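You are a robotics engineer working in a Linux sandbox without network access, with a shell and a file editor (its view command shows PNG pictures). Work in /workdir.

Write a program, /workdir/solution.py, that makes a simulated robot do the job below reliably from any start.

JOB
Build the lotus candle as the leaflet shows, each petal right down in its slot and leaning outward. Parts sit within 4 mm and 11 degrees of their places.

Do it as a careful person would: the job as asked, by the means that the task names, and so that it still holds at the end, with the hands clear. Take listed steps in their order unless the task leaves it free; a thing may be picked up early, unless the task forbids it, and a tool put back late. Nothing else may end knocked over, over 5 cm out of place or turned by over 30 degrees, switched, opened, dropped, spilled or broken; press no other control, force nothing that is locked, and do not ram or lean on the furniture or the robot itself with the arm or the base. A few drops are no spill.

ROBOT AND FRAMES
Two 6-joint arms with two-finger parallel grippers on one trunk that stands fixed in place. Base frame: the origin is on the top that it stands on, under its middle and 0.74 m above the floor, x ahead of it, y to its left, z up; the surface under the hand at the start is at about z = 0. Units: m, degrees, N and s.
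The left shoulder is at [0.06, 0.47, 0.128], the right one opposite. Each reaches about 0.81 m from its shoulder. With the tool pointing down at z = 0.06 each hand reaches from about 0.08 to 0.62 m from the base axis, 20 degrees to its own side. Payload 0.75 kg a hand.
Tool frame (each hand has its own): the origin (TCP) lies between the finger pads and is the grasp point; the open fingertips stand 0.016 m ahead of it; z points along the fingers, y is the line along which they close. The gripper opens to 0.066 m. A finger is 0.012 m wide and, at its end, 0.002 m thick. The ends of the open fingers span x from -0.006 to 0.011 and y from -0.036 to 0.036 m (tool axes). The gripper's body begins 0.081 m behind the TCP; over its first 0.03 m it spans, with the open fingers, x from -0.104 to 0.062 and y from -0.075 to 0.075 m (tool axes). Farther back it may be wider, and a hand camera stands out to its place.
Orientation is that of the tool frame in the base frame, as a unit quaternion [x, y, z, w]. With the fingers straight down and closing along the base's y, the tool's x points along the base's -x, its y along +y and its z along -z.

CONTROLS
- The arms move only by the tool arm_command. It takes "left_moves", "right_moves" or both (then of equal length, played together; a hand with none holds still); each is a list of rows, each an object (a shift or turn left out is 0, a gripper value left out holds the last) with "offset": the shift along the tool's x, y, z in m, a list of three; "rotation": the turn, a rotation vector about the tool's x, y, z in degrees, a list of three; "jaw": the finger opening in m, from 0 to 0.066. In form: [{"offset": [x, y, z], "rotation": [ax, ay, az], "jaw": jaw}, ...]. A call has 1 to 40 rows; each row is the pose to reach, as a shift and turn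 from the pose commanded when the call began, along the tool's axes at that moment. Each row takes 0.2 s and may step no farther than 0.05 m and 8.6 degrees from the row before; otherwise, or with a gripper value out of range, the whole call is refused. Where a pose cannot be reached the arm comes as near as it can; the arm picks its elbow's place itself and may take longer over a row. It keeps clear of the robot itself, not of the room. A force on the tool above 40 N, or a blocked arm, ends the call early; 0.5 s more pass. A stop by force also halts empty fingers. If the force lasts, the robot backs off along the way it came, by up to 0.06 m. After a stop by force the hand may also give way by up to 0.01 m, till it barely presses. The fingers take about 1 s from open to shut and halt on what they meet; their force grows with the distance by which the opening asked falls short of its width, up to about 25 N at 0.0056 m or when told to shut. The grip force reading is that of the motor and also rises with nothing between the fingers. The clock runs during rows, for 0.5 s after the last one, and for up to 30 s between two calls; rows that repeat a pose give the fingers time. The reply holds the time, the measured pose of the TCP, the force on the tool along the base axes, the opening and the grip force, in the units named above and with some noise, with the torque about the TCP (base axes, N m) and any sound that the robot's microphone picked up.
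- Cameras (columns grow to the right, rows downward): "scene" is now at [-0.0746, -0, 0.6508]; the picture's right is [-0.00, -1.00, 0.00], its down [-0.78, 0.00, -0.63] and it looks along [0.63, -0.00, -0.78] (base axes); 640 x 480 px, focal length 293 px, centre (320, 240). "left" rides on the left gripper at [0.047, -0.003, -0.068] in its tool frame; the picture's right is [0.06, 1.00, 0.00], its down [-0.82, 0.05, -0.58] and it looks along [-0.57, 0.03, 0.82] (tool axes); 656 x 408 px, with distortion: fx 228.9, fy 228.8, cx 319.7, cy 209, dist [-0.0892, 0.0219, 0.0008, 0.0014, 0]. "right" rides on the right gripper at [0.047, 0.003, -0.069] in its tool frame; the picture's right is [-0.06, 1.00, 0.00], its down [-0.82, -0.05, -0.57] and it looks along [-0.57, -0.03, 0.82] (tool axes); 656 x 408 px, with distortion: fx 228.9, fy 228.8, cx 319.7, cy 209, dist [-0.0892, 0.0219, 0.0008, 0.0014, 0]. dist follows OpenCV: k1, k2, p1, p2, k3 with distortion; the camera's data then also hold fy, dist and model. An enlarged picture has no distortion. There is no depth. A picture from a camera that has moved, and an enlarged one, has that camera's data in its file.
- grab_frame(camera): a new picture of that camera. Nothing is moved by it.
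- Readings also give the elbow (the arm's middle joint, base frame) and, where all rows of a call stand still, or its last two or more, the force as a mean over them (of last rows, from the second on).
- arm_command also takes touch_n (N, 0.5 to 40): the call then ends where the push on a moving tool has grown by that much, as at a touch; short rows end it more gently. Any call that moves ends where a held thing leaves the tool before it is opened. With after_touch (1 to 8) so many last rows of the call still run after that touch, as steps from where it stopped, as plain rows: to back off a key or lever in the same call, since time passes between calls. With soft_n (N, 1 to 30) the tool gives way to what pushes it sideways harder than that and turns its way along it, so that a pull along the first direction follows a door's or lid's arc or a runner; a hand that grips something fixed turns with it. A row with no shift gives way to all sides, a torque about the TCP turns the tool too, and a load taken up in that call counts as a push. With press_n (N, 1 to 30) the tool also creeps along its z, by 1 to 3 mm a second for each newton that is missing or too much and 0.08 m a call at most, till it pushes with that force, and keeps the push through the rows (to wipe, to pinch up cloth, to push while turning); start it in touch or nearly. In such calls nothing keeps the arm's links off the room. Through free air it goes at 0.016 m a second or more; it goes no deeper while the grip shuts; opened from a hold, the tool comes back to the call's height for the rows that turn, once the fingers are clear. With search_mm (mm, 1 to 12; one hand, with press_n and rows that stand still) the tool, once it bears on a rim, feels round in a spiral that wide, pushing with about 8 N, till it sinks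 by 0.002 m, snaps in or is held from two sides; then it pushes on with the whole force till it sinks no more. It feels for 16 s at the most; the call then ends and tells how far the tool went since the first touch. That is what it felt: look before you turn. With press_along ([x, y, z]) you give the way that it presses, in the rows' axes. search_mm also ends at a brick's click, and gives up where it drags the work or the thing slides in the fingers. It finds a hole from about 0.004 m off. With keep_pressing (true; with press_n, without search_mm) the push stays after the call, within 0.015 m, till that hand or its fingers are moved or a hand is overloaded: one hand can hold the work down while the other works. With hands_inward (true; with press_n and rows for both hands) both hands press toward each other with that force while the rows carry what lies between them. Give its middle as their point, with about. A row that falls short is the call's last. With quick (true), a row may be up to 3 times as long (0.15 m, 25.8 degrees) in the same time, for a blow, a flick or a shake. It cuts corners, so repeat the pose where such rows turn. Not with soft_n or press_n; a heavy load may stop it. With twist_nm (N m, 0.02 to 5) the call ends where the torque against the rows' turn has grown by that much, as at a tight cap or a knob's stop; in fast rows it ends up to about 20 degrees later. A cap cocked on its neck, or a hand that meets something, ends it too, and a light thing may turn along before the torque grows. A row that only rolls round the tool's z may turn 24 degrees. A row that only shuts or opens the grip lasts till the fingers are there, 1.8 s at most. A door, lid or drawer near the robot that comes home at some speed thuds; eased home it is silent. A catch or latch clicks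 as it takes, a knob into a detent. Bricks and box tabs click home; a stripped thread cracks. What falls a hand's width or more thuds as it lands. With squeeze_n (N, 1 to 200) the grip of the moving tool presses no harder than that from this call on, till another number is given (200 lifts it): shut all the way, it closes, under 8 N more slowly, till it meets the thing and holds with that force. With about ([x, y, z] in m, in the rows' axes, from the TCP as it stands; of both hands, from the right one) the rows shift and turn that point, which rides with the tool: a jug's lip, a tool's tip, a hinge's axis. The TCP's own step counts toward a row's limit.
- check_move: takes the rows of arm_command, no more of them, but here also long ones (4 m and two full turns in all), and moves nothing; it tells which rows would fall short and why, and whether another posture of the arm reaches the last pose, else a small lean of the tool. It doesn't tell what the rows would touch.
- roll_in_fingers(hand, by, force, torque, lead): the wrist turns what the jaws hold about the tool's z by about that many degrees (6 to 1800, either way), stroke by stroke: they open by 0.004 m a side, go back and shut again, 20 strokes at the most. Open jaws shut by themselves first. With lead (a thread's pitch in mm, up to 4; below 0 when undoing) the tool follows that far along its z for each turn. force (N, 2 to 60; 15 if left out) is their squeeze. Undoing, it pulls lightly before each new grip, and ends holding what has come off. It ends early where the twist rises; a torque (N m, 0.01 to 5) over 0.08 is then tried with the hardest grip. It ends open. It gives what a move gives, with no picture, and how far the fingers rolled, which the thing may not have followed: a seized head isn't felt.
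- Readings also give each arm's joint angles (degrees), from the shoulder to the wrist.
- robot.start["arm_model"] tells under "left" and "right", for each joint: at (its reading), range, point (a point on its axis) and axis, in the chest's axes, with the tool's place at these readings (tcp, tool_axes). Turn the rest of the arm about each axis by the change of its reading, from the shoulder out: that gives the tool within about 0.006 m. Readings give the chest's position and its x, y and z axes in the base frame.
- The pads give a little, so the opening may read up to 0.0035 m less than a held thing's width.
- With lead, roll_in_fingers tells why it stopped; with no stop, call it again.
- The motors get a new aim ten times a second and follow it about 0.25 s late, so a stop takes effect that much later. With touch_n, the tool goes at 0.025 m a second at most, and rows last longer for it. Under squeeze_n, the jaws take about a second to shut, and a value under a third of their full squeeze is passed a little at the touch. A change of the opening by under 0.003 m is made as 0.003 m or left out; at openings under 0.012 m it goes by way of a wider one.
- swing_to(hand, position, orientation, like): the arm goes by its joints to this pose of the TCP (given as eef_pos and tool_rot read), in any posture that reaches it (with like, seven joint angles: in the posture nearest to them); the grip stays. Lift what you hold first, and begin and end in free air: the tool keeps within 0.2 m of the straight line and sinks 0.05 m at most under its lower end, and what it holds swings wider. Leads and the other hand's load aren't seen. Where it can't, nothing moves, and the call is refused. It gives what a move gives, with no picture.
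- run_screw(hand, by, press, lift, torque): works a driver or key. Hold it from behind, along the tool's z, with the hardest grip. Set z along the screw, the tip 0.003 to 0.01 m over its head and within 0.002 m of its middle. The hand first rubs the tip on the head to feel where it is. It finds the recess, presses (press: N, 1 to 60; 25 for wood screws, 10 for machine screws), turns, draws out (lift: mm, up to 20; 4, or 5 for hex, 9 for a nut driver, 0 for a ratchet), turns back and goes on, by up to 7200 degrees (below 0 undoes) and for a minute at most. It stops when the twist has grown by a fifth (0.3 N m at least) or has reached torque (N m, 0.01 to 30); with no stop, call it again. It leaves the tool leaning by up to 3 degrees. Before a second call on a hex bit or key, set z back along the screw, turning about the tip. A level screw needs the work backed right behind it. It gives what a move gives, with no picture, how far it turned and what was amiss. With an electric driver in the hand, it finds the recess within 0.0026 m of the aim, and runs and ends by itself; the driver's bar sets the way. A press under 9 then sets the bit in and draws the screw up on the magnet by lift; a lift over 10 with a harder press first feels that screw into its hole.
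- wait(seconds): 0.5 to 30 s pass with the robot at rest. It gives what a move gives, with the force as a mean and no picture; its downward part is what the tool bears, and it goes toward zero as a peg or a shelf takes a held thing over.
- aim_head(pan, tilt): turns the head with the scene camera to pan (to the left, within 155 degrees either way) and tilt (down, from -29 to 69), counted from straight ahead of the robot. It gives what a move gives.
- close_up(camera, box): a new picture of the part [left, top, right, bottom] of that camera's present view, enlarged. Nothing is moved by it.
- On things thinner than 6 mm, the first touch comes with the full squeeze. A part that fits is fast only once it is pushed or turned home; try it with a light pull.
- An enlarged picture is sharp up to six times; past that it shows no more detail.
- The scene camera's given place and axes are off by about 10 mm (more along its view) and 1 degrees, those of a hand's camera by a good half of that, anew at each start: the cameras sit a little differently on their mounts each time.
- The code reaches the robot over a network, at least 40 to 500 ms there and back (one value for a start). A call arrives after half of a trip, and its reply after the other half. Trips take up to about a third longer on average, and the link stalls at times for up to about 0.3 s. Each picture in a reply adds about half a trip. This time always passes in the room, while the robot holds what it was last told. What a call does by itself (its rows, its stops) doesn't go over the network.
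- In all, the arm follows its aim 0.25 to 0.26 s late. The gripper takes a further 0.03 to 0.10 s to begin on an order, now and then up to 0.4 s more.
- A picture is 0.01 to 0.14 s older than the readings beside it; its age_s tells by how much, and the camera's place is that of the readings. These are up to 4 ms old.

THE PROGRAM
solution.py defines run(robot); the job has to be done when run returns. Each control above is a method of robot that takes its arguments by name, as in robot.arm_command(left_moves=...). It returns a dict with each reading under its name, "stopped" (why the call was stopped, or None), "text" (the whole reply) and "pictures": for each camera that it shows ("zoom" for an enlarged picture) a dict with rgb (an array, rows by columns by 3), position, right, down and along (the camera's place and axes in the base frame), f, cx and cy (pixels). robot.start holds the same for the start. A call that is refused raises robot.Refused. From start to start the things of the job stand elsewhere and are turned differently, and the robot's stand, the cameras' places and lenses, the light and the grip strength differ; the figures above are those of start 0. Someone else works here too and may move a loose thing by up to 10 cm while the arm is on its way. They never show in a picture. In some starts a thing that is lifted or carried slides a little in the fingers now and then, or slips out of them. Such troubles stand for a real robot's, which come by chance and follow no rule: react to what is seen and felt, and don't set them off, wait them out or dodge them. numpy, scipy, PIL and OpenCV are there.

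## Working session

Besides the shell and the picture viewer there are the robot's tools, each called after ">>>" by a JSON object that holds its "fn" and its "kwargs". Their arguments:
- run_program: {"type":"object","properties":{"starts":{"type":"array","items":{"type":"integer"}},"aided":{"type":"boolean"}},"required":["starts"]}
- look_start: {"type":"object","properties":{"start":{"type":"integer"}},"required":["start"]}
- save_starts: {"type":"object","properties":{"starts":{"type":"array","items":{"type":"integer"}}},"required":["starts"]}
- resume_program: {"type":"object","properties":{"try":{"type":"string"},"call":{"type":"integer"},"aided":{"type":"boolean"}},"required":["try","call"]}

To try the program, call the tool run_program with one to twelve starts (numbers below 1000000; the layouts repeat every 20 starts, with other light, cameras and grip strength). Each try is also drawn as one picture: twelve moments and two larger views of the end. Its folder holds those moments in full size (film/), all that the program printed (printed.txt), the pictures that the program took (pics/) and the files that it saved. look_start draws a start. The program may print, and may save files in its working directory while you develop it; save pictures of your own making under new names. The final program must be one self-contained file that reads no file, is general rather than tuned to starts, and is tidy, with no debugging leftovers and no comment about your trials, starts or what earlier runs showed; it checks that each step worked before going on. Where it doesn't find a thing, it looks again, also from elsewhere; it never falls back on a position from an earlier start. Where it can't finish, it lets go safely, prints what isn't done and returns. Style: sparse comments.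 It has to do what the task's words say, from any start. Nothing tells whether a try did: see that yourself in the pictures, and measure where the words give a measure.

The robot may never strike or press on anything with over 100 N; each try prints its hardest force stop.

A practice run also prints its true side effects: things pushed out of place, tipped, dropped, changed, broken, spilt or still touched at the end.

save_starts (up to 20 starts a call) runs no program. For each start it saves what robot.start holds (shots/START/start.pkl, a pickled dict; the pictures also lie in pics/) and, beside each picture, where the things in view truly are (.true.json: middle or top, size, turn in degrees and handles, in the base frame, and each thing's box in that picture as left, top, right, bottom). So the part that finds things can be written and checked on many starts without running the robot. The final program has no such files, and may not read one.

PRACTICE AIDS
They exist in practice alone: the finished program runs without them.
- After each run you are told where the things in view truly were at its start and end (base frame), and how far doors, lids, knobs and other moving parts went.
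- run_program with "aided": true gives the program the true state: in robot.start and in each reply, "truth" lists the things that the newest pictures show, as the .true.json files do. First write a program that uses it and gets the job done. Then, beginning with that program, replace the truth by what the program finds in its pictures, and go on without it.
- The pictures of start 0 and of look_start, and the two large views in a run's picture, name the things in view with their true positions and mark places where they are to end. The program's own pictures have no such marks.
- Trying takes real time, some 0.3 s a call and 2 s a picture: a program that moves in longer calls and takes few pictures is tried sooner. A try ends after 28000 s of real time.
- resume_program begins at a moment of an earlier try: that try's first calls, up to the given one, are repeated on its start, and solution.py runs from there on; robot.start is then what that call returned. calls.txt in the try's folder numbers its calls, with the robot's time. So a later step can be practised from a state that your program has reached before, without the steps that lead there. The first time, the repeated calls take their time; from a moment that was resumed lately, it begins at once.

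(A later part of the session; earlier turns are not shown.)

```bash
cd /workdir && cat src/base.py src/shape.py src/room.py
```

```text
# ---------------------------------------------------------------- the lotus base

RINGS = {"blue": (8, 69 * MM, 26 * MM, 22.5 * DEG), "pink": (6, 47 * MM, 39 * MM, 0.0),
         "white": (4, 27 * MM, 52 * MM, 45 * DEG)}
TIERS = [(109 * MM, 9 * MM), (80.8 * MM, 26 * MM), (58 * MM, 39 * MM), (36 * MM, 52 * MM)]
SLOT_HALF = np.array([2.7, 8.4]) * MM
CHAMFER = 1.53 * MM
HOLE_RADIUS = 16.4 * MM


def slot_pose(kind, index):
    """Mouth of a slot in the base's frame, x pointing outward."""
    count, radius, top, phase = RINGS.get(kind, (1, 0.0, TIERS[-1][1], 0.0))
    return rz(phase + 2 * math.pi * index / count) @ shift(radius, 0, top)


def circle(count):
    angles = np.arange(count) * 2 * math.pi / count
    return np.c_[np.cos(angles), np.sin(angles), np.zeros(count)]


def level_tangents(outward):
    return np.cross([0, 0, 1.0], outward)


class BaseModel:
    def __init__(self):
        mouth, outward = [], []
        for side in (1, -1):
            for y in np.linspace(-6.5, 6.5, 5) * MM:
                mouth.append([side * SLOT_HALF[0], y, 0])
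                outward.append([side, 0, 0])
            for x in (-1.3 * MM, 1.3 * MM):
                mouth.append([x, side * SLOT_HALF[1], 0])
                outward.append([0, side, 0])
        self.slots = [(kind, i) for kind in RINGS for i in range(RINGS[kind][0])]
        poses = [slot_pose(*slot) for slot in self.slots]
        walls = np.vstack([apply(T, mouth) for T in poses] + [circle(32) * HOLE_RADIUS + [0, 0, TIERS[-1][1]]])
        self.outward = np.vstack([np.array(outward) @ T[:3, :3].T for T in poses] + [circle(32)])
        bevel = np.r_[np.full(len(walls) - 32, CHAMFER), np.full(32, 1.02 * MM)][:, None]
        self.upper = walls + self.outward * bevel
        self.lower = walls - bevel * [0, 0, 1]
        self.owner = np.r_[np.repeat(np.arange(len(poses)), len(mouth)), np.full(32, len(poses))]
        self.filled = set()

    def in_sight(self, view, pose, points):
        eye = apply(inv(pose), view.pose[:3, 3])
        seen = view.shows(view.project(points, pose))
        for radius, top in TIERS[2:]:
            way = (top - points[:, 2]) / (eye[2] - points[:, 2])
            above = points + (eye - points) * way[:, None]
            seen &= (way < 1e-4) | (np.hypot(above[:, 0], above[:, 1]) > radius + MM)
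        return seen

    def mouths(self, view, pose):
        free = ~np.isin(self.owner, [i for i, slot in enumerate(self.slots) if slot in self.filled])
        keep = free & self.in_sight(view, pose, self.upper)
        return self.upper[keep], self.lower[keep], self.outward[keep]

    def rim(self, view, pose):
        outward = circle(72)
        near = outward @ apply(inv(pose), view.pose[:3, 3]) > TIERS[1][0]
        points = outward * TIERS[1][0] + np.outer(np.where(near, TIERS[0][1], TIERS[1][1] - 0.3 * MM), [0, 0, 1])
        keep = self.in_sight(view, pose, points)
        return points[keep], outward[keep]

    def outline(self, view, pose):
        upper, lower, outward = self.mouths(view, pose)
        rim, away = self.rim(view, pose)
        outward = np.vstack([outward, away])
        at, normals = view.across(pose, np.vstack([(upper + lower) / 2, rim]), level_tangents(outward), outward)
        return at, normals, -np.log(view.rgb[..., 2] + 15) * 0.6

    def match(self, view, pose, reach, fine):
        steps = search_steps(reach)
        half = max(0.7, (steps[1] - steps[0]) * 0.6)
        upper, lower, outward = self.mouths(view, pose)
        at, normals = view.across(pose, upper, level_tangents(outward), outward)
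        below = view.project(lower, pose)
        light = view.rgb[..., 1] if fine else np.log(view.rgb[..., 1] + 10)
        rises = [view.profile(light, p, normals, steps + half) - view.profile(light, p, normals, steps - half)
                 for p in (at, below)]
        if fine:
            apart = np.sum((at - below) * normals, axis=1) > 2.2
            (first, high), (second, deep) = best_step(rises[0], steps), best_step(rises[1], steps)
            weights = np.r_[np.clip(high / 10 - 0.3, 0, 1), np.clip(deep / 10 - 0.3, 0, 1)]
        else:
            apart = np.ones(len(at), bool)
            first, high = best_step(sum(np.sqrt(np.maximum(rise, 0)) for rise in rises), steps)
            second, weights = first, np.tile(np.clip(high - 0.3, 0, 0.5), 2)
        beside = share_of("green", view.read(view.rgb, at + normals * (first[:, None] + 2.5)), view.cast)
        keep = np.tile(apart | (apart.mean() < 0.3 if len(at) else False), 2)
        parts = [(np.vstack([upper, lower])[keep], np.vstack([at, below])[keep], np.vstack([normals, normals])[keep],
                  np.r_[first, second][keep], (weights * np.tile(beside > 0.5, 2))[keep])]
        rim, outward = self.rim(view, pose)
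        at, normals = view.across(pose, rim, level_tangents(outward), outward)
        inner, outer = (view.profile(view.rgb, at, normals, steps + side * half) for side in (-1, 1))
        green = share_of("green", view.profile(view.rgb, at, normals, steps - half - 2), view.cast)
        offsets, high = best_step((outer - inner)[..., 2] * (green > 0.5), steps)
        parts.append((rim, at, normals, offsets, np.clip(high / 20 - 0.3, 0, 0.4)))
        return Edges(view, *(np.concatenate(column) for column in zip(*parts)))

    def colour_cast(self, view, pose):
        points = circle(60) * 78 * MM + [0, 0, TIERS[1][1]]
        points = np.vstack([points, circle(30) * 20 * MM + [0, 0, TIERS[3][1]]])
        colours = view.read(view.rgb, view.project(points[self.in_sight(view, pose, points)], pose))
        return np.median(hue_of(colours, (-0.115, -0.195)), axis=1)


def rough_cast(rgb):
    """White balance from the brightest pale surfaces."""
    colours = cv2.blur(rgb.astype(np.float32), (5, 5))[::3, ::3].reshape(-1, 3)
    pale = colours.min(1)
    return np.median(hue_of(colours[(pale > np.percentile(pale, 93)) & (colours.max(1) < 256)], (0.0, 0.0)), axis=1)


# ---------------------------------------------------------------- shapes

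# Sections from the foot of the tab to the tip, in mm. Rows: outward, up, half width, half thickness, belly.
SECTIONS = {
    "blue": [[0, 0, 0, 1.2, 2.9, 6.0, 9.3, 12.7, 16.2, 19.9, 23.6, 27.3, 30.9, 34.5, 37.7, 40.4],
             [0, 0.8, 13.5, 18.4, 21.5, 24.9, 28.0, 31.0, 33.9, 36.6, 39.3, 41.9, 44.7, 47.5, 50.9, 54.7],
             [7.3, 8, 8, 11.3, 13.9, 16.7, 18.8, 20.3, 20.5, 20.4, 18.9, 17.1, 14.4, 10.4, 5.6, 0.7],
             [1.8, 2.5, 2.5, 1.85, 1.55, 1.5, 1.45, 1.45, 1.4, 1.35, 1.3, 1.3, 1.25, 1.2, 1.2, 1.15],
             [0, 0, 0, 0.3, 1.3, 2.0, 2.6, 3.1, 3.3, 3.3, 2.9, 2.4, 1.7, 0.9, 0.3, 0]],
    "pink": [[0, 0, 0, 0.2, 0.8, 2.5, 4.3, 6.4, 8.6, 11.1, 13.6, 16.1, 18.6, 21.1, 23.1, 24.8],
             [0, 0.8, 13.6, 16.8, 19.8, 23.9, 27.9, 31.8, 35.6, 39.2, 42.9, 46.5, 50.2, 53.7, 57.7, 61.8],
             [7.3, 8, 8, 9.6, 11.5, 14.2, 16.6, 18.0, 18.5, 18.5, 17.3, 15.6, 13.2, 9.6, 5.1, 0.7],
             [1.8, 2.5, 2.5, 1.9, 1.65, 1.6, 1.55, 1.55, 1.5, 1.5, 1.45, 1.45, 1.4, 1.35, 1.35, 1.3],
             [0, 0, 0, 0.2, 1.0, 1.6, 2.2, 2.7, 2.8, 2.8, 2.5, 2.0, 1.4, 0.8, 0.2, 0]],
    "white": [[0, 0, 0, 0, 0.1, 0.7, 1.3, 2.1, 3.0, 4.0, 5.1, 6.2, 7.4, 8.6, 9.4, 10.2],
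              [0, 0.8, 13.6, 16.8, 19.7, 23.5, 27.4, 31.1, 34.9, 38.7, 42.4, 46.1, 49.7, 53.4, 57.2, 61.0],
              [7.3, 8, 8, 8.6, 9.9, 12.2, 14.0, 15.3, 15.55, 15.5, 14.5, 13.1, 11.1, 7.9, 4.3, 0.7],
              [1.8, 2.5, 2.5, 2.0, 1.8, 1.75, 1.7, 1.65, 1.6, 1.55, 1.5, 1.45, 1.4, 1.35, 1.3, 1.2],
              [0, 0, 0, 0.2, 0.8, 1.3, 1.8, 2.2, 2.25, 2.25, 2.0, 1.6, 1.2, 0.6, 0.2, 0]],
}
RACK_HALF, RACK_TOP, RACK_FLOOR = 105 * MM, 20 * MM, 8 * MM
PINCH = 8 * MM


class Shape:
    """A body swept through convex sections, matched to pictures by its silhouette."""

    def __init__(self, kind, corners, spacing, joints=None):
        self.kind = kind
        C = self.corners = corners
        self.pieces = [slice(a, b + 1) for a, b in zip(joints, joints[1:])] if joints else [slice(None)]
        after = np.roll(C, -1, 1)
        faces = unit(np.cross(after[1:] - C[:-1], C[1:] - after[:-1]))
        lids = unit(np.cross(C[[0, -1]], after[[0, -1]]).sum(1, keepdims=True)) * np.ones((C.shape[1], 1))
        caps = np.vstack([-lids[:1], faces, lids[1:]])
        starts = np.vstack([C[:-1], C]).reshape(-1, 3)
        ends = np.vstack([C[1:], after]).reshape(-1, 3)
        normals = np.stack([np.vstack([np.roll(faces, 1, 1), caps[:-1]]), np.vstack([faces, caps[1:]])], 2)
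        counts = np.maximum(np.round(np.linalg.norm(ends - starts, axis=1) / spacing), 1).astype(int)
        owner = np.repeat(np.arange(len(counts)), counts)
        share = np.concatenate([(np.arange(n) + 0.5) / n for n in counts])
        self.points = starts[owner] + (ends - starts)[owner] * share[:, None]
        self.tangents = unit(ends - starts)[owner]
        self.normals = normals.reshape(-1, 2, 3)[owner]
        self.lowest = -1.0

    @contextmanager
    def above(self, height):
        """Leaves out what lies below that height, as hidden in a slot."""
        self.lowest = height
        try:
            yield
        finally:
            self.lowest = -1.0

    def draw(self, pixels, shape):
        image = np.zeros(shape, np.uint8)
        at = np.round(pixels.clip(-4000, 4000) * 16).astype(np.int32)
        for piece in self.pieces:
            cv2.fillConvexPoly(image, cv2.convexHull(at[piece].reshape(-1, 2)), 1, shift=4)
        return image

    def mask(self, view, pose):
        return self.draw(view.project(self.corners, pose), view.covered.shape)

    def rim(self, view, pose):
        """Indices, pixels and normals of the points on the silhouette."""
        sight = self.points - apply(inv(pose), view.pose[:3, 3])
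        facing = np.einsum("ijk,ik->ij", self.normals, sight)
        index = np.flatnonzero((facing[:, 0] * facing[:, 1] < 0) & (self.points[:, 2] > self.lowest))
        at, normals = view.across(pose, self.points[index], self.tangents[index], self.normals[index].sum(1))
        corners = view.project(self.corners, pose)
        zoom = 200 / max(np.ptp(corners, axis=(0, 1)).max(), 1)
        origin = corners.min((0, 1)) - 5 / zoom
        probe = np.round((at - origin) * zoom + 2 * normals).astype(int).clip(0, 211)
        keep = self.draw((corners - origin) * zoom, (212, 212))[probe[:, 1], probe[:, 0]] == 0
        keep &= view.shows(at + 3 * normals) & view.shows(at - 3 * normals)
        keep &= ~view.hides(at - 2 * normals, view.depth(apply(pose, self.points[index])) + 3 * MM)
        return index[keep], at[keep], normals[keep]

    def outline(self, view, pose):
        return *self.rim(view, pose)[1:], view.share(self.kind)

    def match(self, view, pose, reach, fine):
        index, at, normals = self.rim(view, pose)
        steps = search_steps(reach)
        half = max(1.0, steps[1] - steps[0])
        share = view.share(self.kind)
        drop = view.profile(share, at, normals, steps - half - 1) - view.profile(share, at, normals, steps + half + 1)
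        inner, outer = (view.profile(view.rgb, at, normals, steps + side * 0.7 * half) for side in (-1, 1))
        contrast = np.linalg.norm(outer - inner, axis=-1)
        if fine:
            offsets, high = best_step(contrast * (drop > 0.3), steps)
            weights = np.clip(high / 12 - 0.3, 0, 1)
        else:
            offsets, high = best_step(np.maximum(drop, 0) * contrast / (contrast + 10), steps)
            weights = np.clip(high * 2 - 0.2, 0, 1)
        return Edges(view, self.points[index], at, normals, offsets, weights)


class Body(Shape):
    """A shape that is picked up.

    A grip site is a frame whose y the fingers close along, the half width there and its depth in the fingers.
    The stages are the pitches that it may lie at; each takes one more change of grip than the one before.
    """

    def __init__(self, kind, corners, spacing, joints, sites):
        super().__init__(kind, corners, spacing, joints)
        self.sites = sites
        self.middle = sites[0][0][:3, 3]
        self.cloud, self.skin = surface(corners, 4 * MM), surface(corners, 1.2 * MM)
        self.prop_gap = None

    def resting(self, turned, level=0.0):
        """The pose, turned like that, with the middle over the origin and the lowest point on the level."""
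        pose = turned @ shift(*-self.middle)
        return moved(pose, [0, 0, level - apply(pose, self.corners)[..., 2].min()])

    def ways_down(self):
        """Poses in which it may be let go, each with its cost and the stage that it comes to lie at."""
        return [(0.0, self.resting(ry(pitch)), stage) for stage, pitch in enumerate(self.stages)]


class Petal(Body):
    """Its frame stands at the foot of the tab: z up the tab, x the way that the blade leans."""

    turns = [np.eye(4)]
    depth = 12.7 * MM
    lean = 3.5 * DEG

    def __init__(self, kind):
        x, z, wide, thick, belly = np.array(SECTIONS[kind], float) * MM
        spine = np.c_[x, 0 * x, z]
        along = unit(np.diff(spine, axis=0))
        along = unit(np.vstack([along[:1], along]) + np.vstack([along, along[-1:]]))
        back, slope = along[:, ::-1] * [1, 0, -1], np.arctan2(along[:, 0], along[:, 2])
        depths = np.outer(thick, [-1, 1, 1, 1, 1, -1]) + np.outer(belly, [0, 0, 1, 1, 0, 0])
        sides = np.outer(wide, [-1, -1, -0.4, 0.4, 1, 1])
        corners = spine[:, None] + back[:, None] * depths[..., None] + sides[..., None] * [0, 1, 0]
        widest = shift(*(spine[8] + spine[9]) / 2)
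        sites = [(widest, wide[8], 6 * MM), (shift(z=5 * MM), wide[1], 9 * MM), (widest @ ry(-5 * DEG), wide[8], 12 * MM)]
        blade = widest @ ry(slope[8])
        for frame in (blade @ rx(angle * DEG) for angle in (-55, -38, 38, 55)):
            _, y, z = apply(inv(frame), surface(corners, MM)).T
            low, high = y[np.abs(z) < 8 * MM].min(), y[np.abs(z) < 8 * MM].max()
            sites.append((frame @ shift(y=(low + high) / 2), (high - low) / 2, 7 * MM))
        rims = [shift(*spine[i]) @ ry(slope[i]) @ shift(0.6 * MM, side * (wide[i] - 5 * MM)) @ rz(side * skew * DEG)
                for i, skew in [(6, 8), (9, 8), (12, 8), (9, 38), (9, -22)] for side in (1, -1)]
        pinches = rims + [shift(z=6 * MM), shift(*spine[13]) @ ry(slope[13])]
        sites += [(frame @ rz(90 * DEG), PINCH / 2, 11 * MM) for frame in pinches]
        super().__init__(kind, corners, 2 * MM, [0, 2, 3, 4, 5, 12, 15], sites)
        heel, weight = corners[1, 1], spine[7] + back[7] * MM
        self.flat = self.stages = [rise(corners[-1, 1] - heel), rise(along[7]) - math.pi]
        self.toppling = rise(weight) - 75 * DEG, rise(spine[-1] - weight) + 80 * DEG
        if self.flat[0] > 75 * DEG:
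            prop = (corners[13, 2] - heel) * [1, 0, 1]
            self.stages = [rise(prop) - math.asin(RACK_TOP / norm(prop))] + self.flat
            self.prop_gap = apply(self.resting(ry(self.stages[0])), corners[13, 2])[0]
        self.flips = [blade @ turn(axis, math.pi) @ inv(blade) for axis in range(3)]

    def ways_down(self):
        face_up = self.flat[0]
        tipped = [((pitch - face_up) / DEG, ry(pitch)) for pitch in np.linspace(*self.toppling, 12)]
        rolled = [(1.5 * roll, rx(roll * DEG) @ ry(face_up)) for roll in (-40, 40, -58, 58)]
        return super().ways_down() + [(abs(off) / 25, self.resting(turned), self.stages.index(face_up))
                                      for off, turned in tipped + rolled]


class Candle(Body):
    turns = [rz(angle * DEG) for angle in range(0, 360, 15)]
    depth = 13.2 * MM
    lean = 0.0
    height = 70.7 * MM
    flat = stages = [0.0, 90 * DEG]
    flips = []

    def __init__(self):
        rings = [(13.4, 0), (15.5, 2.1), (15.5, 68.6), (13.4, 70.7)]
        corners = np.array([circle(32) * radius + [0, 0, z] for radius, z in rings]) * MM
        sites = [(shift(z=z * MM), 15.5 * MM, 5 * MM) for z in (58, 42, 20)]
        super().__init__("wax", corners, 3 * MM, None, sites)

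    def wick_contrast(self, view, pose):
        """How plainly a thin line shows where the wick would be; a middling value if that place is hidden."""
        points = np.outer(self.height + np.linspace(1.5, 7, 6) * MM, [0, 0, 1])
        eye = apply(inv(pose), view.pose[:3, 3]) - points[0]
        at, normals = view.across(pose, points, np.array([0, 0, 1.0]), np.cross(eye, [0, 0, 1]))
        if eye[2] < -0.25 * norm(eye[:2]) or not view.shows(at).all():
            return 5.0
        steps = np.linspace(-4, 4, 17) * MM * view.scale(apply(pose, points[0]))
        colours = view.profile(view.rgb, at, normals, steps).mean(0)
        ridge = np.sum((colours[4:-4] - colours[:-8]) * (colours[4:-4] - colours[8:]), axis=1)
        return math.sqrt(max(ridge.max(), 0.0))

    def wick_up(self, views, pose):
        """That pose or the one end for end, whichever has the wick at the top."""
        poses = pose, pose @ shift(z=self.height) @ rx(math.pi)
        if abs(pose[2, 2]) > 0.97:
            return max(poses, key=lambda T: T[2, 2])
        return max(poses, key=lambda T: sum(self.wick_contrast(view, T) for view in views))


def rise(vector):
    return math.atan2(vector[2], vector[0])


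def surface(corners, spacing):
    """Points all over a swept body, about that far apart."""
    def steps(a, b):
        count = int(np.linalg.norm(b - a, axis=-1).max() / spacing) + 1
        return [a + (b - a) * i / count for i in range(count)]

    lids = [np.broadcast_to(section.mean(0), section.shape) for section in corners[[0, -1]]]
    sections = [lids[0], *corners, lids[1]]
    rings = [ring for a, b in zip(sections, sections[1:]) for ring in steps(a, b)]
    points = np.array([p for ring in rings for a, b in zip(ring, np.roll(ring, -1, 0)) for p in steps(a, b)])
    return points[np.unique(np.round(points / (0.5 * spacing)), axis=0, return_index=True)[1]]


def stack(sections):
    """Corners from rectangles (mm), each given as z, x from, x to, y from, y to."""
    return np.array([[[a, c, z], [b, c, z], [b, d, z], [a, d, z]] for z, a, b, c, d in sections]) * MM


SHAPES = {"blue": Petal("blue"), "pink": Petal("pink"), "white": Petal("white"), "wax": Candle()}
RACK = Shape("wood", stack(np.array([(z, *[-RACK_HALF, RACK_HALF] * 2) for z in (0, RACK_TOP)]) / MM), 6 * MM)
LEAFLET = Shape("paper", stack([(0, 0, 4, -211, 211), (262, 151, 155, -211, 211)]), 10 * MM)


# ---------------------------------------------------------------- the hand and what it must clear

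FINGER = stack([(16, -4, 8, 0, 2), (0, -8.5, 12.5, 0.8, 8), (-38, -26, 23, 3, 25), (-50, -31, 31, 3, 29),
                (-70, -27, 27, 3, 33)])
FINGER_POINTS = surface(FINGER, 5.5 * MM)
HAND_POINTS = np.vstack([surface(stack([(low, *plan), (high, *plan)]), 10 * MM) for low, high, *plan in [
    (-104, -68, -41, 35, -81, 81), (-100, -65, 35, 67, -16, 16), (-140, -92, -112, -41, -30, 30),
    (-240, -104, -38, 38, -38, 38)]])
PAD_MIDDLE, FINGERTIP = 2 * MM, 16 * MM


def both_sides(points, opening):
    points = points + [0, opening / 2, 0]
    return np.stack([points, points * [1, -1, 1]])


def finger_points(opening):
    return both_sides(FINGER_POINTS, opening).reshape(-1, 3)


class Part:
    """A petal or the candle. It stands in a rack or in a slot of the base, or else it is loose."""

    def __init__(self, shape, pose, racked=False):
        self.shape, self.pose, self.racked = shape, pose, racked
        self.slot = None
        self.examined = False
        self.failures = 0

    @property
    def middle(self):
        return apply(self.pose, self.shape.middle)

    @property
    def sunk(self):
        return self.racked or self.slot is not None


class Heights:
    """The top of whatever stands at each millimetre of the table."""

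    corner = np.array([-0.3, -0.85])
    size = np.array([1200, 1700])

    def __init__(self, grid=None):
        self.grid = np.zeros(self.size[::-1], np.float32) if grid is None else grid

    def cells(self, points):
        return ((points[..., :2] - self.corner) / MM + 0.5).astype(np.int32).clip(0, self.size - 1)

    def at(self, points):
        cells = self.cells(np.asarray(points))
        return self.grid[cells[..., 1], cells[..., 0]]

    def clearance(self, points):
        return (points[..., 2] - self.at(points)).min(-1)

    def grown(self, margin):
        size = 2 * int(margin / MM) + 1
        grid = cv2.dilate(self.grid, np.ones((size, size), np.uint8))
        return Heights(grid + np.float32(margin) * (grid > 0))

    def window(self, cells, rim):
        low, high = np.maximum(cells.min(0) - rim, 0), cells.max(0) + rim + 1
        return self.grid[low[1]:high[1], low[0]:high[0]], cells - low

    def add_prism(self, outline, top):
        window, cells = self.window(self.cells(outline), 0)
        np.maximum(window, cv2.fillConvexPoly(np.zeros_like(window), cells, top), out=window)

    def add_points(self, points, grow):
        window, cells = self.window(self.cells(points), grow)
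        layer = np.zeros_like(window)
        np.maximum.at(layer, (cells[:, 1], cells[:, 0]), points[:, 2] + grow * MM)
        np.maximum(window, cv2.dilate(layer, disc(grow)), out=window)


class Room:
    def __init__(self, shoulders):
        self.shoulders = shoulders
        self.base = self.leaflet = None
        self.racks, self.parts, self.wedged = [], [], []
        self.vain = []  # tool poses not to be tried again, each with the turn that counts as the same
        self.clutter = 62 * MM

    @property
    def seated(self):
        return {part.slot: part for part in self.parts if part.slot}

    def seat(self, slot, base=None):
        """Where the foot of a part belongs."""
        return (self.base if base is None else base) @ slot_pose(*slot) @ shift(z=-SHAPES[slot[0]].depth)

    @staticmethod
    def sits(pose, seat, height):
        """Whether a part stands upright in that seat, at most that far above it."""
        miss = inv(seat) @ pose
        return norm(miss[:2, 3]) < 3 * MM and -4 * MM < miss[2, 3] < height and tilt(miss) < 9 * DEG

    def is_vain(self, tool):
        return any(norm((tool - other)[:3, 3]) < 7 * MM and gap(tool, other)[1] < turned for other, turned in self.vain)

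    def over_base(self, point, beyond=0.0):
        return norm((point - self.base[:3, 3])[:2]) < TIERS[0][0] + beyond

    def strays(self, without=None):
        """The parts that lie loose on the base or wedged against it, topmost first."""
        loose = [part for part in self.parts if not part.sunk and part is not without
                 and (self.over_base(part.middle) or any(norm(part.middle - spot) < 0.02 for spot in self.wedged))]
        return sorted(loose, key=lambda part: -part.middle[2])

    def free_slots(self, kind):
        return [(kind, i) for i in range(RINGS[kind][0] if kind in RINGS else 1) if (kind, i) not in self.seated]

    def slot_of(self, part):
        for slot in self.free_slots(part.shape.kind):
            facing = slot[0] == "wax" or gap(self.seat(slot), part.pose)[1] < 10 * DEG
            if facing and self.sits(part.pose, self.seat(slot), 2 * MM):
                return slot
        return None

    @staticmethod
    def settled(part, pose):
        """The pose, brought down or up onto the table or a rack where it nearly lies on one."""
        if part.sunk:
            return pose
        lowest = apply(pose, part.shape.corners)[..., 2].min()
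        level = min((0.0, RACK_TOP), key=lambda z: abs(z - lowest))
        return moved(pose, [0, 0, level - lowest]) if abs(level - lowest) < 3.5 * MM else pose

    def behind_leaflet(self, points):
        """How far the points lie behind the plane of the leaning leaflet."""
        if self.leaflet is None:
            return np.full(np.shape(points)[:-1], -NEVER)
        return apply(inv(self.leaflet), points) @ unit(np.cross([0, 1, 0], LEAFLET.corners[1, 0] - LEAFLET.corners[0, 0]))

    def out_from_under(self, points):
        """The sideways shift that frees these points from under the leaflet."""
        behind = points[self.behind_leaflet(points) > 4 * MM]
        if not len(behind):
            return np.zeros(3)
        x, y, _ = apply(inv(self.leaflet), behind).T
        back, half, _ = LEAFLET.corners[1, 2]
        far = half + 10 * MM - np.abs(y).min() if x.min() < back + 0.02 else 0.0
        return self.leaflet[:3, 1] * np.sign(y.mean()) * max(far, 0.0)

    def move_base(self, base):
        for part in self.seated.values():
            part.pose = base @ inv(self.base) @ part.pose
        self.base = base

    def floor(self, grow=2 * MM):
        """Heights of what a part may lie on, widened by grow."""
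        heights = Heights()
        for radius, top in TIERS:
            heights.add_prism(apply(self.base, circle(48) * (radius + grow)), top)
        hole = heights.cells(apply(self.base, circle(24) * (HOLE_RADIUS + MM - grow)))
        cv2.fillConvexPoly(heights.grid, hole, TIERS[-1][1] - Candle.depth)
        for rack in self.racks:
            heights.add_prism(apply(rack, RACK.corners[0] + np.sign(RACK.corners[0]) * grow), RACK_TOP)
        for radius, top in [(55 * MM, 0.12), (34 * MM, 1.0)]:
            heights.add_prism(circle(24) * (radius + grow), top)
        for shoulder in self.shoulders:
            heights.add_prism(apply(rz(22.5 * DEG), circle(8) * (112 * MM + grow)) + shoulder, 14 * MM)
            heights.add_prism(stack([(0, -260, 0, -70, 70)])[0] + shoulder, 0.08)
            for radius, top in [(70 * MM, 0.09), (48 * MM, 0.2)]:
                heights.add_prism(circle(24) * (radius + grow) + shoulder, top)
        return heights

    def fixtures(self, grow=2 * MM):
        """Heights of the floor and the leaflet; until the table has been surveyed, clutter may stand all over it."""
        heights = Heights(np.maximum(self.floor(grow).grid, self.clutter, dtype=np.float32))
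        back, half, top = LEAFLET.corners[1, 2]
        for share in np.linspace(0.01, 1, 60) if self.leaflet is not None else []:
            plan = np.array([[share * back - 10 * MM - 2 * grow, half + 2 * grow, 0], [back + 0.02, half + 2 * grow, 0]])
            heights.add_prism(apply(self.leaflet, np.vstack([plan, plan[::-1] * [1, -1, 1]])), share * top + grow)
        return heights

    def heights(self, without=None, grow=2 * MM):
        """Heights of everything. With no margin asked for, seated parts may be brushed, as they have play."""
        heights = self.fixtures(grow)
        for part in self.parts:
            if part is not without:
                doubt = 0 if part.slot or part.examined else 2
                give = 4 * MM if part.slot and not grow else 0.0
                heights.add_points(apply(part.pose, part.shape.skin) - [0, 0, give], max(round(grow / MM), 1) + doubt)
                if part.shape.kind == "wax":
                    heights.add_points(apply(part.pose, [[0, 0, part.shape.height + 10 * MM]]), 5)
        return heights
```

```bash
cd /workdir && cat src/find.py src/arm.py src/calib.py
```

```text
# ---------------------------------------------------------------- finding things in pictures

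def patches(mask):
    """The mask's connected patches, largest first."""
    count, labels, stats, _ = cv2.connectedComponentsWithStats(mask.astype(np.uint8))
    for label in 1 + np.argsort(-stats[1:, cv2.CC_STAT_AREA])[:60]:
        x, y, w, h, _ = stats[label]
        yield np.argwhere(labels[y:y + h, x:x + w] == label)[:, ::-1] + [x, y]


def on_table(point, inside=0.0):
    half_width = 0.6 if point[0] > 0.12 else 0.5
    return -0.14 + inside < point[0] < 0.76 - inside and abs(point[1]) < half_width - inside


def area_of(view, pixels, z):
    point = view.on_level(pixels.mean(0), z)
    return point, len(pixels) / view.scale(point) ** 2


def spot_base(view):
    """Roughly where the green of the base is, or None."""
    green = cv2.morphologyEx((view.share("green") > 0.6).astype(np.uint8), cv2.MORPH_OPEN, disc(1))
    paler = view.rgb[..., 1] > 60
    for pixels in patches(cv2.morphologyEx(green * paler, cv2.MORPH_CLOSE, disc(int(view.f / 50)))):
        point, area = area_of(view, pixels, 0.035)
        if on_table(point) and 0.003 < area < 0.04:
            return point * [1, 1, 0]
    return None


def fit_base(model, view, guess, turns, reach):
    """The best fit of the base, turned from the guess by one of the angles and shifted by up to reach (mm)."""
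    tries = sorted((slide(model, view, guess @ rz(angle * DEG), reach) for angle in turns), key=lambda t: -t[1])
    reaches = [r for r in (8, 6, 6, 5, 4, 3, 2, 1.5, 1, 0.6, 0.4) if r <= reach / 2]
    return max((align(model, [view], pose, Prior(pose, 20, 6), reaches) for pose, _ in tries[:3]), key=lambda f: f.score)


def level_prior(pose, mm, degrees, frame=None):
    return Prior(pose, [mm, mm, 0.3], [0.2, 0.2, degrees], frame)


def find_racks(view):
    racks = []
    wood = cv2.morphologyEx((view.share("wood") > 0.5).astype(np.uint8), cv2.MORPH_OPEN, disc(2))
    for pixels in patches(wood):
        point, area = area_of(view, pixels, RACK_TOP)
        if on_table(point) and 0.008 < area < 0.07:
            plan = view.on_level(pixels, RACK_TOP)[:, :2] / MM
            centre, _, angle = cv2.minAreaRect(plan.astype(np.float32))
            pose = shift(*np.array(centre) * MM) @ rz(angle * DEG)
            fit = align(RACK, [view], pose, level_prior(pose, 30, 15), [20, 14, 10, 6, 4, 2, 1.5])
            if fit.score > 0.35:
                racks.append(fit.pose)
    return racks


def find_leaflet(view, base):
    pose, score = shift(base[0, 3] + 0.22, base[1, 3]), 0.0
    for step, count, reach in [(6, 6, 160), (2, 3, 25), (0.7, 3, 6)]:
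        tries = [slide(LEAFLET, view, pose @ rz(i * step * DEG), reach) for i in range(-count, count + 1)]
        pose, score = max(tries, key=lambda t: t[1])
    return pose if score > 0.12 else None


def outline_points(shape, view, pose):
    corners = view.project(shape.corners, pose)
    zoom = 60 / max(np.ptp(corners, axis=(0, 1)).max(), 1)
    origin = corners.min((0, 1))
    inner = cv2.erode(shape.draw((corners - origin) * zoom + 2, (65, 65)), disc(1))
    return (np.argwhere(inner)[:, ::-1] - 2) / zoom + origin


def filling(shape, view, pose):
    """The share of the silhouette that has the shape's colour."""
    inside = outline_points(shape, view, pose)
    inside = inside[view.shows(inside) & ~view.hides(inside, view.depth(apply(pose, shape.middle)) + 8 * MM)]
    return float(np.mean(view.read(view.share(shape.kind), inside) > 0.4)) if len(inside) > 10 else 0.0


def foot_hidden(shape, view, pose):
    """Whether the rack's wood shows where the lowest part of the shape should."""
    upper = shape.draw(view.project(np.maximum(shape.corners, [-1, -1, 8 * MM]), pose), view.covered.shape)
    foot = cv2.erode(shape.mask(view, pose), disc(2)) > (upper | view.covered)
    return foot.sum() > 30 and view.share("wood")[foot].sum() > 1.5 * view.share(shape.kind)[foot].sum()


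class Finder:
    """Explains the patches of one colour in a view by poses of the shape."""

    cell = 1.5 * MM

    def __init__(self, view, shape, room, known):
        self.view, self.shape, self.room = view, shape, room
        self.floor, self.tops = room.floor(0.0), room.floor(0.0)
        for part in known:
            self.tops.add_points(apply(part.pose, part.shape.skin), 1)
        colour = cv2.morphologyEx((view.share(shape.kind) > 0.5).astype(np.uint8), cv2.MORPH_OPEN, disc(1))
        self.image = colour.astype(np.float32) * 2 - 1
        self.image[view.covered > 0] = 0
        if room.leaflet is not None and room.behind_leaflet(view.pose[:3, 3]) < 0:
            self.image[view.hull(apply(room.leaflet, LEAFLET.points)) > 0] = 0
        for part in (part for part in known if part.shape is shape):
            self.explain(shape, part.pose, 2.5)
        view.learn(known)
        self.image[(view.known < 9) & (self.image < 0)] = -0.2

    def explain(self, shape, pose, rim):
        reach = int(rim * MM * self.view.scale(pose[:3, 3]) + 0.5)
        hidden = cv2.dilate(shape.mask(self.view, pose), disc(min(max(reach, 1), 12))) > 0
        self.image[hidden & (self.image > 0)] = 0

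    def anchors(self):
        """The thickest points of the unexplained patches, thickest first."""
        depth = cv2.distanceTransform((self.image > 0).astype(np.uint8), cv2.DIST_L2, 3)
        for pixels in patches(self.image > 0):
            point, area = area_of(self.view, pixels, 0.02)
            thick = depth[pixels[:, 1], pixels[:, 0]]
            if on_table(point) and 1.5e-4 < area < 0.012 and thick.max() > 2.5 * MM * self.view.scale(point):
                yield pixels[thick.argmax()].astype(float)

    def families(self, anchor):
        """Groups of trial poses, each with whether it stands in a slot and whether it is free to tilt."""
        shape, point = self.shape, self.view.on_level(anchor, 0.03)
        turned = [rz(angle * DEG) for angle in range(0, 360, 15)]
        for rack in self.room.racks if shape.kind in RINGS else []:
            if np.abs(apply(inv(rack), point)[:2]).max() < 0.125:
                stands = [rz(heading(rack) + i * 90 * DEG) @ ry(shape.lean) for i in range(4)]
                yield [shape.resting(T, RACK_FLOOR) for T in stands], True, False
        seats = [self.room.seat(slot) for slot in self.room.free_slots(shape.kind)] if self.room.over_base(point) else []
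        if seats:
            yield [shift(z=seat[2, 3]) @ rz(heading(seat)) @ ry(shape.lean) for seat in seats], True, False
        around = self.floor.at(self.view.on_level(anchor, 0.015) + circle(12) * 0.02)
        levels = sorted({float(around.min()), float(min(around.max(), TIERS[-1][1]))})
        yield [shape.resting(T @ ry(pitch), z) for T in turned for pitch in shape.flat for z in levels], False, False
        tips = [rz(2 * math.pi * i / n) @ rx(angle * DEG) @ rz(-2 * math.pi * i / n)
                for angle, n in ((22, 6), (45, 8), (70, 10)) for i in range(n)]
        for level in [sum(levels) / len(levels)] + [0.03, 0.045, 0.06, 0.01] * self.room.over_base(point):
            yield [shape.resting(T @ tip @ ry(pitch), level)
                   for T in turned[::2] for tip in tips for pitch in shape.flat], False, True

    def best_poses(self, anchor, trials, count):
        view, shape = self.view, self.shape
        step = self.cell * view.scale(view.on_level(anchor, 0.02))
        half, play = 38, 14
        line = np.arange(-half - play, half + play + 1) * step
        grid = anchor + np.stack(np.meshgrid(line, line), -1)
        crop = view.read(self.image, grid) * view.shows(grid)
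        ranked = []
        for trial in trials:
            centre = apply(trial, shape.cloud).mean(0)
            pose = moved(trial, view.on_level(anchor, centre[2]) - centre)
            inside = shape.draw((view.project(shape.corners, pose) - anchor) / step + half, (2 * half + 1,) * 2)
            template = 1.5 * inside.astype(np.float32) - 0.5 * cv2.dilate(inside, disc(2)).astype(np.float32)
            _, score, _, place = cv2.minMaxLoc(cv2.matchTemplate(crop, template, cv2.TM_CCORR))
            goal = view.on_level(anchor + (np.array(place) - play) * step, centre[2])
            ranked.append((score, moved(trial, goal - centre)))
        chosen = []
        for _, pose in sorted(ranked, key=lambda t: -t[0]):
            if len(chosen) < count and all(gap(pose, other)[1] > 28 * DEG for other in chosen):
                chosen.append(pose)
        return chosen

    def fit(self, pose, sunk, free, views):
        shape = self.shape
        frame = shift(*apply(pose, shape.middle))
        prior = Prior(pose, 12, 20, frame) if free else Prior(pose, [12, 12, 1], [1, 1, 15], frame)
        with shape.above(shape.depth + MM if sunk else -1):
            fit = align(shape, views, pose, prior, [8, 6, 4, 3, 2, 1.5, 1, 0.6][0 if free else 2:])
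            if len(views) == 2:
                a, b = (align(shape, [view], fit.pose, Prior(fit.pose, 3, 2, frame), [3, 2, 1, 0.6]) for view in views)
                far, turned = gap(a.pose @ shift(*shape.middle), b.pose @ shift(*shape.middle))
                score = (a.score + b.score) / 2 - max(far / (10 * MM) - 0.4, 0) - max(turned / (20 * DEG) - 0.2, 0)
                if score > fit.score:
                    fit.pose, fit.score = blend(a.pose, b.pose, 0.5), score
        fit.score *= np.mean([filling(shape, view, fit.pose) for view in views]) / (0.85 if sunk else 1)
        return fit

    def rate(self, pose, sunk, free, views):
        """The part fitted from that pose on, and its score, which is lower if it floats or sinks in."""
        fit = self.fit(pose, sunk, free, views)
        points = apply(fit.pose, self.shape.cloud)
        over_floor, over_all = (np.percentile(points[:, 2] - h.at(points), 3) * (not sunk) for h in (self.floor, self.tops))
        score = fit.score - 0.05 * free - 20 * max(-over_floor - 3 * MM, 0) - 5 * max(over_all - 6 * MM, 0)
        return Part(self.shape, fit.pose, sunk and not self.room.over_base(fit.pose[:3, 3])), score

    def part_at(self, anchor, views, enough):
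        """The part that fits best there, and its score."""
        found = [(None, 0.0)]
        for trials, sunk, free in self.families(anchor):
            poses = self.best_poses(anchor, trials, 1 if sunk else 6 if free else 3)
            found += [self.rate(pose, sunk, free, views) for pose in poses]
            found.sort(key=lambda pair: -pair[1])
            if found[0][1] > enough:
                return found[0]
        found += [self.rate(part.pose @ flip, False, True, views)
                  for part, _ in found[:2] if part for flip in self.shape.flips]
        return max(found, key=lambda pair: pair[1])

    def parts(self):
        found = []
        for _ in range(24):
            anchor = next(self.anchors(), None)
            if anchor is None:
                break
            part, score = self.part_at(anchor, [self.view], 0.72)
            if score > 0.3:
                found.append((part, score))
                self.explain(part.shape, part.pose, 3)
            reach = int(14 * MM * self.view.scale(self.view.on_level(anchor, 0.02)))
            cv2.circle(self.image, tuple(anchor.astype(int)), reach, 0.0, -1)
        return found


# ---------------------------------------------------------------- moving an arm

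ROW_SHIFT, ROW_TURN = 0.046, 8.2 * DEG
JAW_OPEN = 0.066


class Trouble(Exception):
    """A step did not go as planned."""


class Stopped(Trouble):
    """A move ended early: on force, short of its goal or because something left the fingers."""


class Arm:
    """Moves in true joint angles: the readings plus their calibrated offsets."""

    def __init__(self, link, side):
        self.link, self.side = link, side
        self.kin = Kinematics(link.reading, side)
        self.offset = np.zeros(6)
        self.mount = inv(self.kin.forward(self.read)) @ given_pose(link.robot.start["pictures"][side])
        self.given_mount = self.mount.copy()
        self.cast = np.zeros(2)
        self.command = self.read
        self.learned = np.zeros((2, 6))
        self.jaw = JAW_OPEN

    @property
    def read(self):
        return self.kin.measured(self.link.reading, self.side)

    @property
    def q(self):
        return self.read + self.offset

    @property
    def pose(self):
        return self.kin.forward(self.q)

    @property
    def opening(self):
        return self.link.reading[self.side + "_opening"]

    def solve(self, pose, margin=1.5 * DEG):
        q = self.kin.inverse(pose)
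        if q is None:
            return None
        q[5] = self.offset[5] + wrap(q[5] - self.offset[5])
        return q if self.allows(q, margin) else None

    def allows(self, q, margin=1.5 * DEG):
        return q is not None and self.kin.margin(q - self.offset) > margin and q[4] > 12 * DEG and q[2] > 20 * DEG + margin

    def lead(self, q, way):
        """How far the command must be from q for the joints to hold there, or to move that way."""
        frames = self.kin.frames(q)
        axes = self.kin.axes(frames)
        masses = [(1, 0.55, frames[2]), (2, 1.1, frames[3]), (4, 1.0, frames[5] @ shift(x=0.09))]
        load = np.zeros(6)
        for last, mass, T in masses:
            for j in range(1, last + 1):
                arm = T[:3, 3] - frames[j][:3, 3]
                load[j] += mass * (arm[0] * axes[j, 1] - arm[1] * axes[j, 0])
        sag = -load * np.array([0, 1.13, 0.7, 2.5, 2.5, 0]) * DEG
        friction = np.array([0.15, 0.55, 0.42, 0.16, 0.18, 0.2]) * DEG + np.array([0, 0.42, 0, 0, 0, 0]) * np.abs(sag)
        up, down = sag + friction + self.learned[0], sag - friction + self.learned[1]
        return (up + down) / 2 + way * (up - down) / 2

    def swing(self, q):
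        """Goes to q by an absolute command, so that the commanded pose is known again."""
        command = q - self.offset + self.lead(q, np.zeros(6))
        T = self.kin.forward(command)
        self.link.call("swing_to", hand=self.side, position=T[:3, 3].tolist(),
                       orientation=Rotation.from_matrix(T[:3, :3]).as_quat().tolist(),
                       like=np.insert(command / DEG, 2, 0.0).tolist())
        self.command = command

    def rows(self, commands):
        origin = inv(self.kin.forward(self.command))
        steps = [to_vector(origin @ self.kin.forward(command)) for command in commands[:40]]
        return [{"offset": v[:3].tolist(), "rotation": (v[3:] / DEG).tolist()}
                for v in itertools.takewhile(lambda v: norm(v[3:]) < 172 * DEG, steps)]

    def would_fall_short(self, postures):
        rows = self.rows([q - self.offset for q in postures])
        return "fall short" in self.link.call("check_move", **{self.side + "_moves": rows})["text"]

    def lose_command(self, reason):
        self.command = self.read + self.lead(self.q, np.zeros(6))
        raise Stopped(reason)

    def send(self, commands, jaw, **options):
        """Plays joint commands as rows, in as many calls as that takes."""
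        while commands:
            rows = self.rows(commands)
            if jaw is not None:
                rows[0]["jaw"] = self.jaw = float(min(jaw, JAW_OPEN))
            reply = self.link.call("arm_command", **{self.side + "_moves": rows}, **options)
            self.command, commands = commands[len(rows) - 1], commands[len(rows):]
            if reply["stopped"] or "out of reach" in reply["text"]:
                self.lose_command(reply["stopped"] or f"the {self.side} arm fell short")

    def follow(self, *legs, jaw=None, learn=True):
        """Runs through legs, each of joint waypoints and a share of the top speed; leaves the joints unstrained."""
        start = self.q
        points = []
        for path, pace in legs:
            points += timed(self.kin, [points[-1] if points else start] + list(path), pace)
        commands, way = [], np.zeros(6)
        for before, q in zip([start] + points, points):
            step = q - before
            way = np.where(np.abs(step) > 0.003 * DEG, np.sign(step), way)
            if len(legs) == len(legs[0][0]) == 1:
                way = np.clip((points[-1] - start) / (0.06 * DEG), -1, 1)
            commands.append(q - self.offset + self.lead(q, way))
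        goal = points[-1]
        commands += [commands[-1], goal - self.offset + self.lead(goal, np.zeros(6))]
        self.send(within_row_limits(self.kin, self.command, commands), jaw)
        if gap(self.pose, self.kin.forward(goal))[0] > 25 * MM:
            self.lose_command(f"the {self.side} arm fell short")
        if learn and np.abs(goal - self.q).max() < 2 * DEG:
            miss = np.clip(goal - self.q, -0.6 * DEG, 0.6 * DEG)
            for j in np.flatnonzero(np.abs(way) > 0.9):
                self.learned[int(way[j] < 0), j] += 0.25 * miss[j]
            self.learned = np.clip(self.learned, -0.8 * DEG, 0.8 * DEG)

    def set_jaw(self, opening, **options):
        self.send([self.command] * 2, opening, **options)

    def glide(self, goal, pace, **options):
        self.follow((self.line(goal), pace), **options)

    def settle(self, goal, slack=0.6 * MM, weights=(1, 1, 1)):
        """Corrects what the joints' friction has left over."""
        for _ in range(3):
            if norm((self.pose - goal)[:3, 3] * weights) > slack:
                self.glide(goal, 0.2)

    def line(self, goal, start=None):
        """Joint waypoints along the straight way to a tool pose."""
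        q = self.q if start is None else start
        origin = self.kin.forward(q)
        far, turned = gap(origin, goal)
        count = int(max(far / 0.012, turned / (6 * DEG))) + 1
        path = []
        for i in range(1, count + 1):
            q = self.kin.inverse(blend(origin, goal, i / count), q)
            if not self.allows(q, 0.0):
                raise Trouble(f"the {self.side} arm cannot go straight there")
            path.append(q)
        return path


def row_share(A, B):
    far, turned = gap(A, B)
    return max(far / ROW_SHIFT, turned / ROW_TURN)


def timed(kin, path, pace):
    """One point a row along the joint path, easing in and out."""
    fine = [path[0]]
    for a, b in zip(path, path[1:]):
        count = int(np.abs(b - a).max() / (8 * DEG)) + 1
        fine += [a + (b - a) * i / count for i in range(1, count + 1)]
    poses = [kin.forward(q) for q in fine]
    costs = [max(row_share(A, B), np.abs(b - a).max() / (12 * DEG), 1e-6)
             for A, B, a, b in zip(poses, poses[1:], fine, fine[1:])]
    clock = np.r_[0, np.cumsum(costs)] / (0.9 * pace)
    count = int(math.ceil(clock[-1] + (1.0 if clock[-1] > 1 else 0.0)))
    speeds = np.ones(count)
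    if count > 2:
        speeds[0], speeds[-1] = 0.6, 0.4
    times = np.cumsum(speeds) / speeds.sum() * clock[-1]
    return list(np.array([np.interp(times, clock, column) for column in np.array(fine).T]).T)


def within_row_limits(kin, start, commands):
    out = []
    for before, command in zip([start] + commands, commands):
        count = int(row_share(kin.forward(before), kin.forward(command)) / 1.02) + 1
        count += count > 1
        out += [before + (command - before) * i / count for i in range(1, count + 1)]
    return out


class Link:
    """The robot and its newest readings."""

    def __init__(self, robot):
        self.robot = robot
        self.reading = robot.start

    def call(self, name, **arguments):
        reply = getattr(self.robot, name)(**arguments)
        if "time_s" in reply:
            self.reading = reply
        return reply


# ---------------------------------------------------------------- calibration

class Calibration:
    """Finds joint offsets, camera mounts and the base's place from sightings of the base."""

    def __init__(self, arms, base):
        self.arms = arms
        self.expected = np.r_[np.zeros(24), base[:2, 3], heading(base)]
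        self.spreads = np.r_[np.tile(np.r_[np.array([1.5, 1, 1, 3, 2, 2]) * DEG, [4 * MM] * 3, [0.5 * DEG] * 3], 2),
                             0.02, 0.02, 5 * DEG]
        self.state = self.expected.copy()
        self.sightings = []

    @property
    def base(self):
        return on_floor(*self.state[24:])

    def count(self, arm):
        return sum(sighting[0] is arm for sighting in self.sightings)

    def add(self, arm, view, fit):
        floor = np.diag(np.r_[[0.25 * MM] * 3, [0.06 * DEG] * 3] ** 2)
        spread = np.linalg.inv(fit.information + np.eye(6)) + floor
        own = np.r_[np.arange(12) + 12 * self.arms.index(arm), 24, 25, 26]
        self.sightings.append((arm, own, view.joints, inv(view.pose) @ fit.pose,
                               np.linalg.cholesky(np.linalg.inv(spread)).T))
        self.solve()

    @staticmethod
    def miss(sighting, x):
        arm, _, read, seen, weight = sighting
        camera = arm.kin.forward(read + x[:6]) @ arm.given_mount @ to_pose(x[6:12])
        return weight @ to_vector(inv(on_floor(*x[12:])) @ camera @ seen)

    def misfits(self):
        return [norm(self.miss(sighting, self.state[sighting[1]])) for sighting in self.sightings]

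    def solve(self):
        x = self.state
        for sweep in range(4):
            H, g = np.diag(self.spreads ** -2.0), (x - self.expected) / self.spreads ** 2
            for sighting in self.sightings:
                own = sighting[1]
                miss = self.miss(sighting, x[own])
                J = np.array([(self.miss(sighting, x[own] + d) - miss) / 1e-6 for d in np.eye(15) * 1e-6]).T
                w = 1 / (1 + (miss @ miss / 30 if sweep else 0))
                H[np.ix_(own, own)] += w * J.T @ J
                g[own] += w * J.T @ miss
            x = x - np.linalg.solve(H, g)
        self.state = x
        for arm, errors in zip(self.arms, x[:24].reshape(2, 12)):
            arm.offset, arm.mount = errors[:6], arm.given_mount @ to_pose(errors[6:])
```

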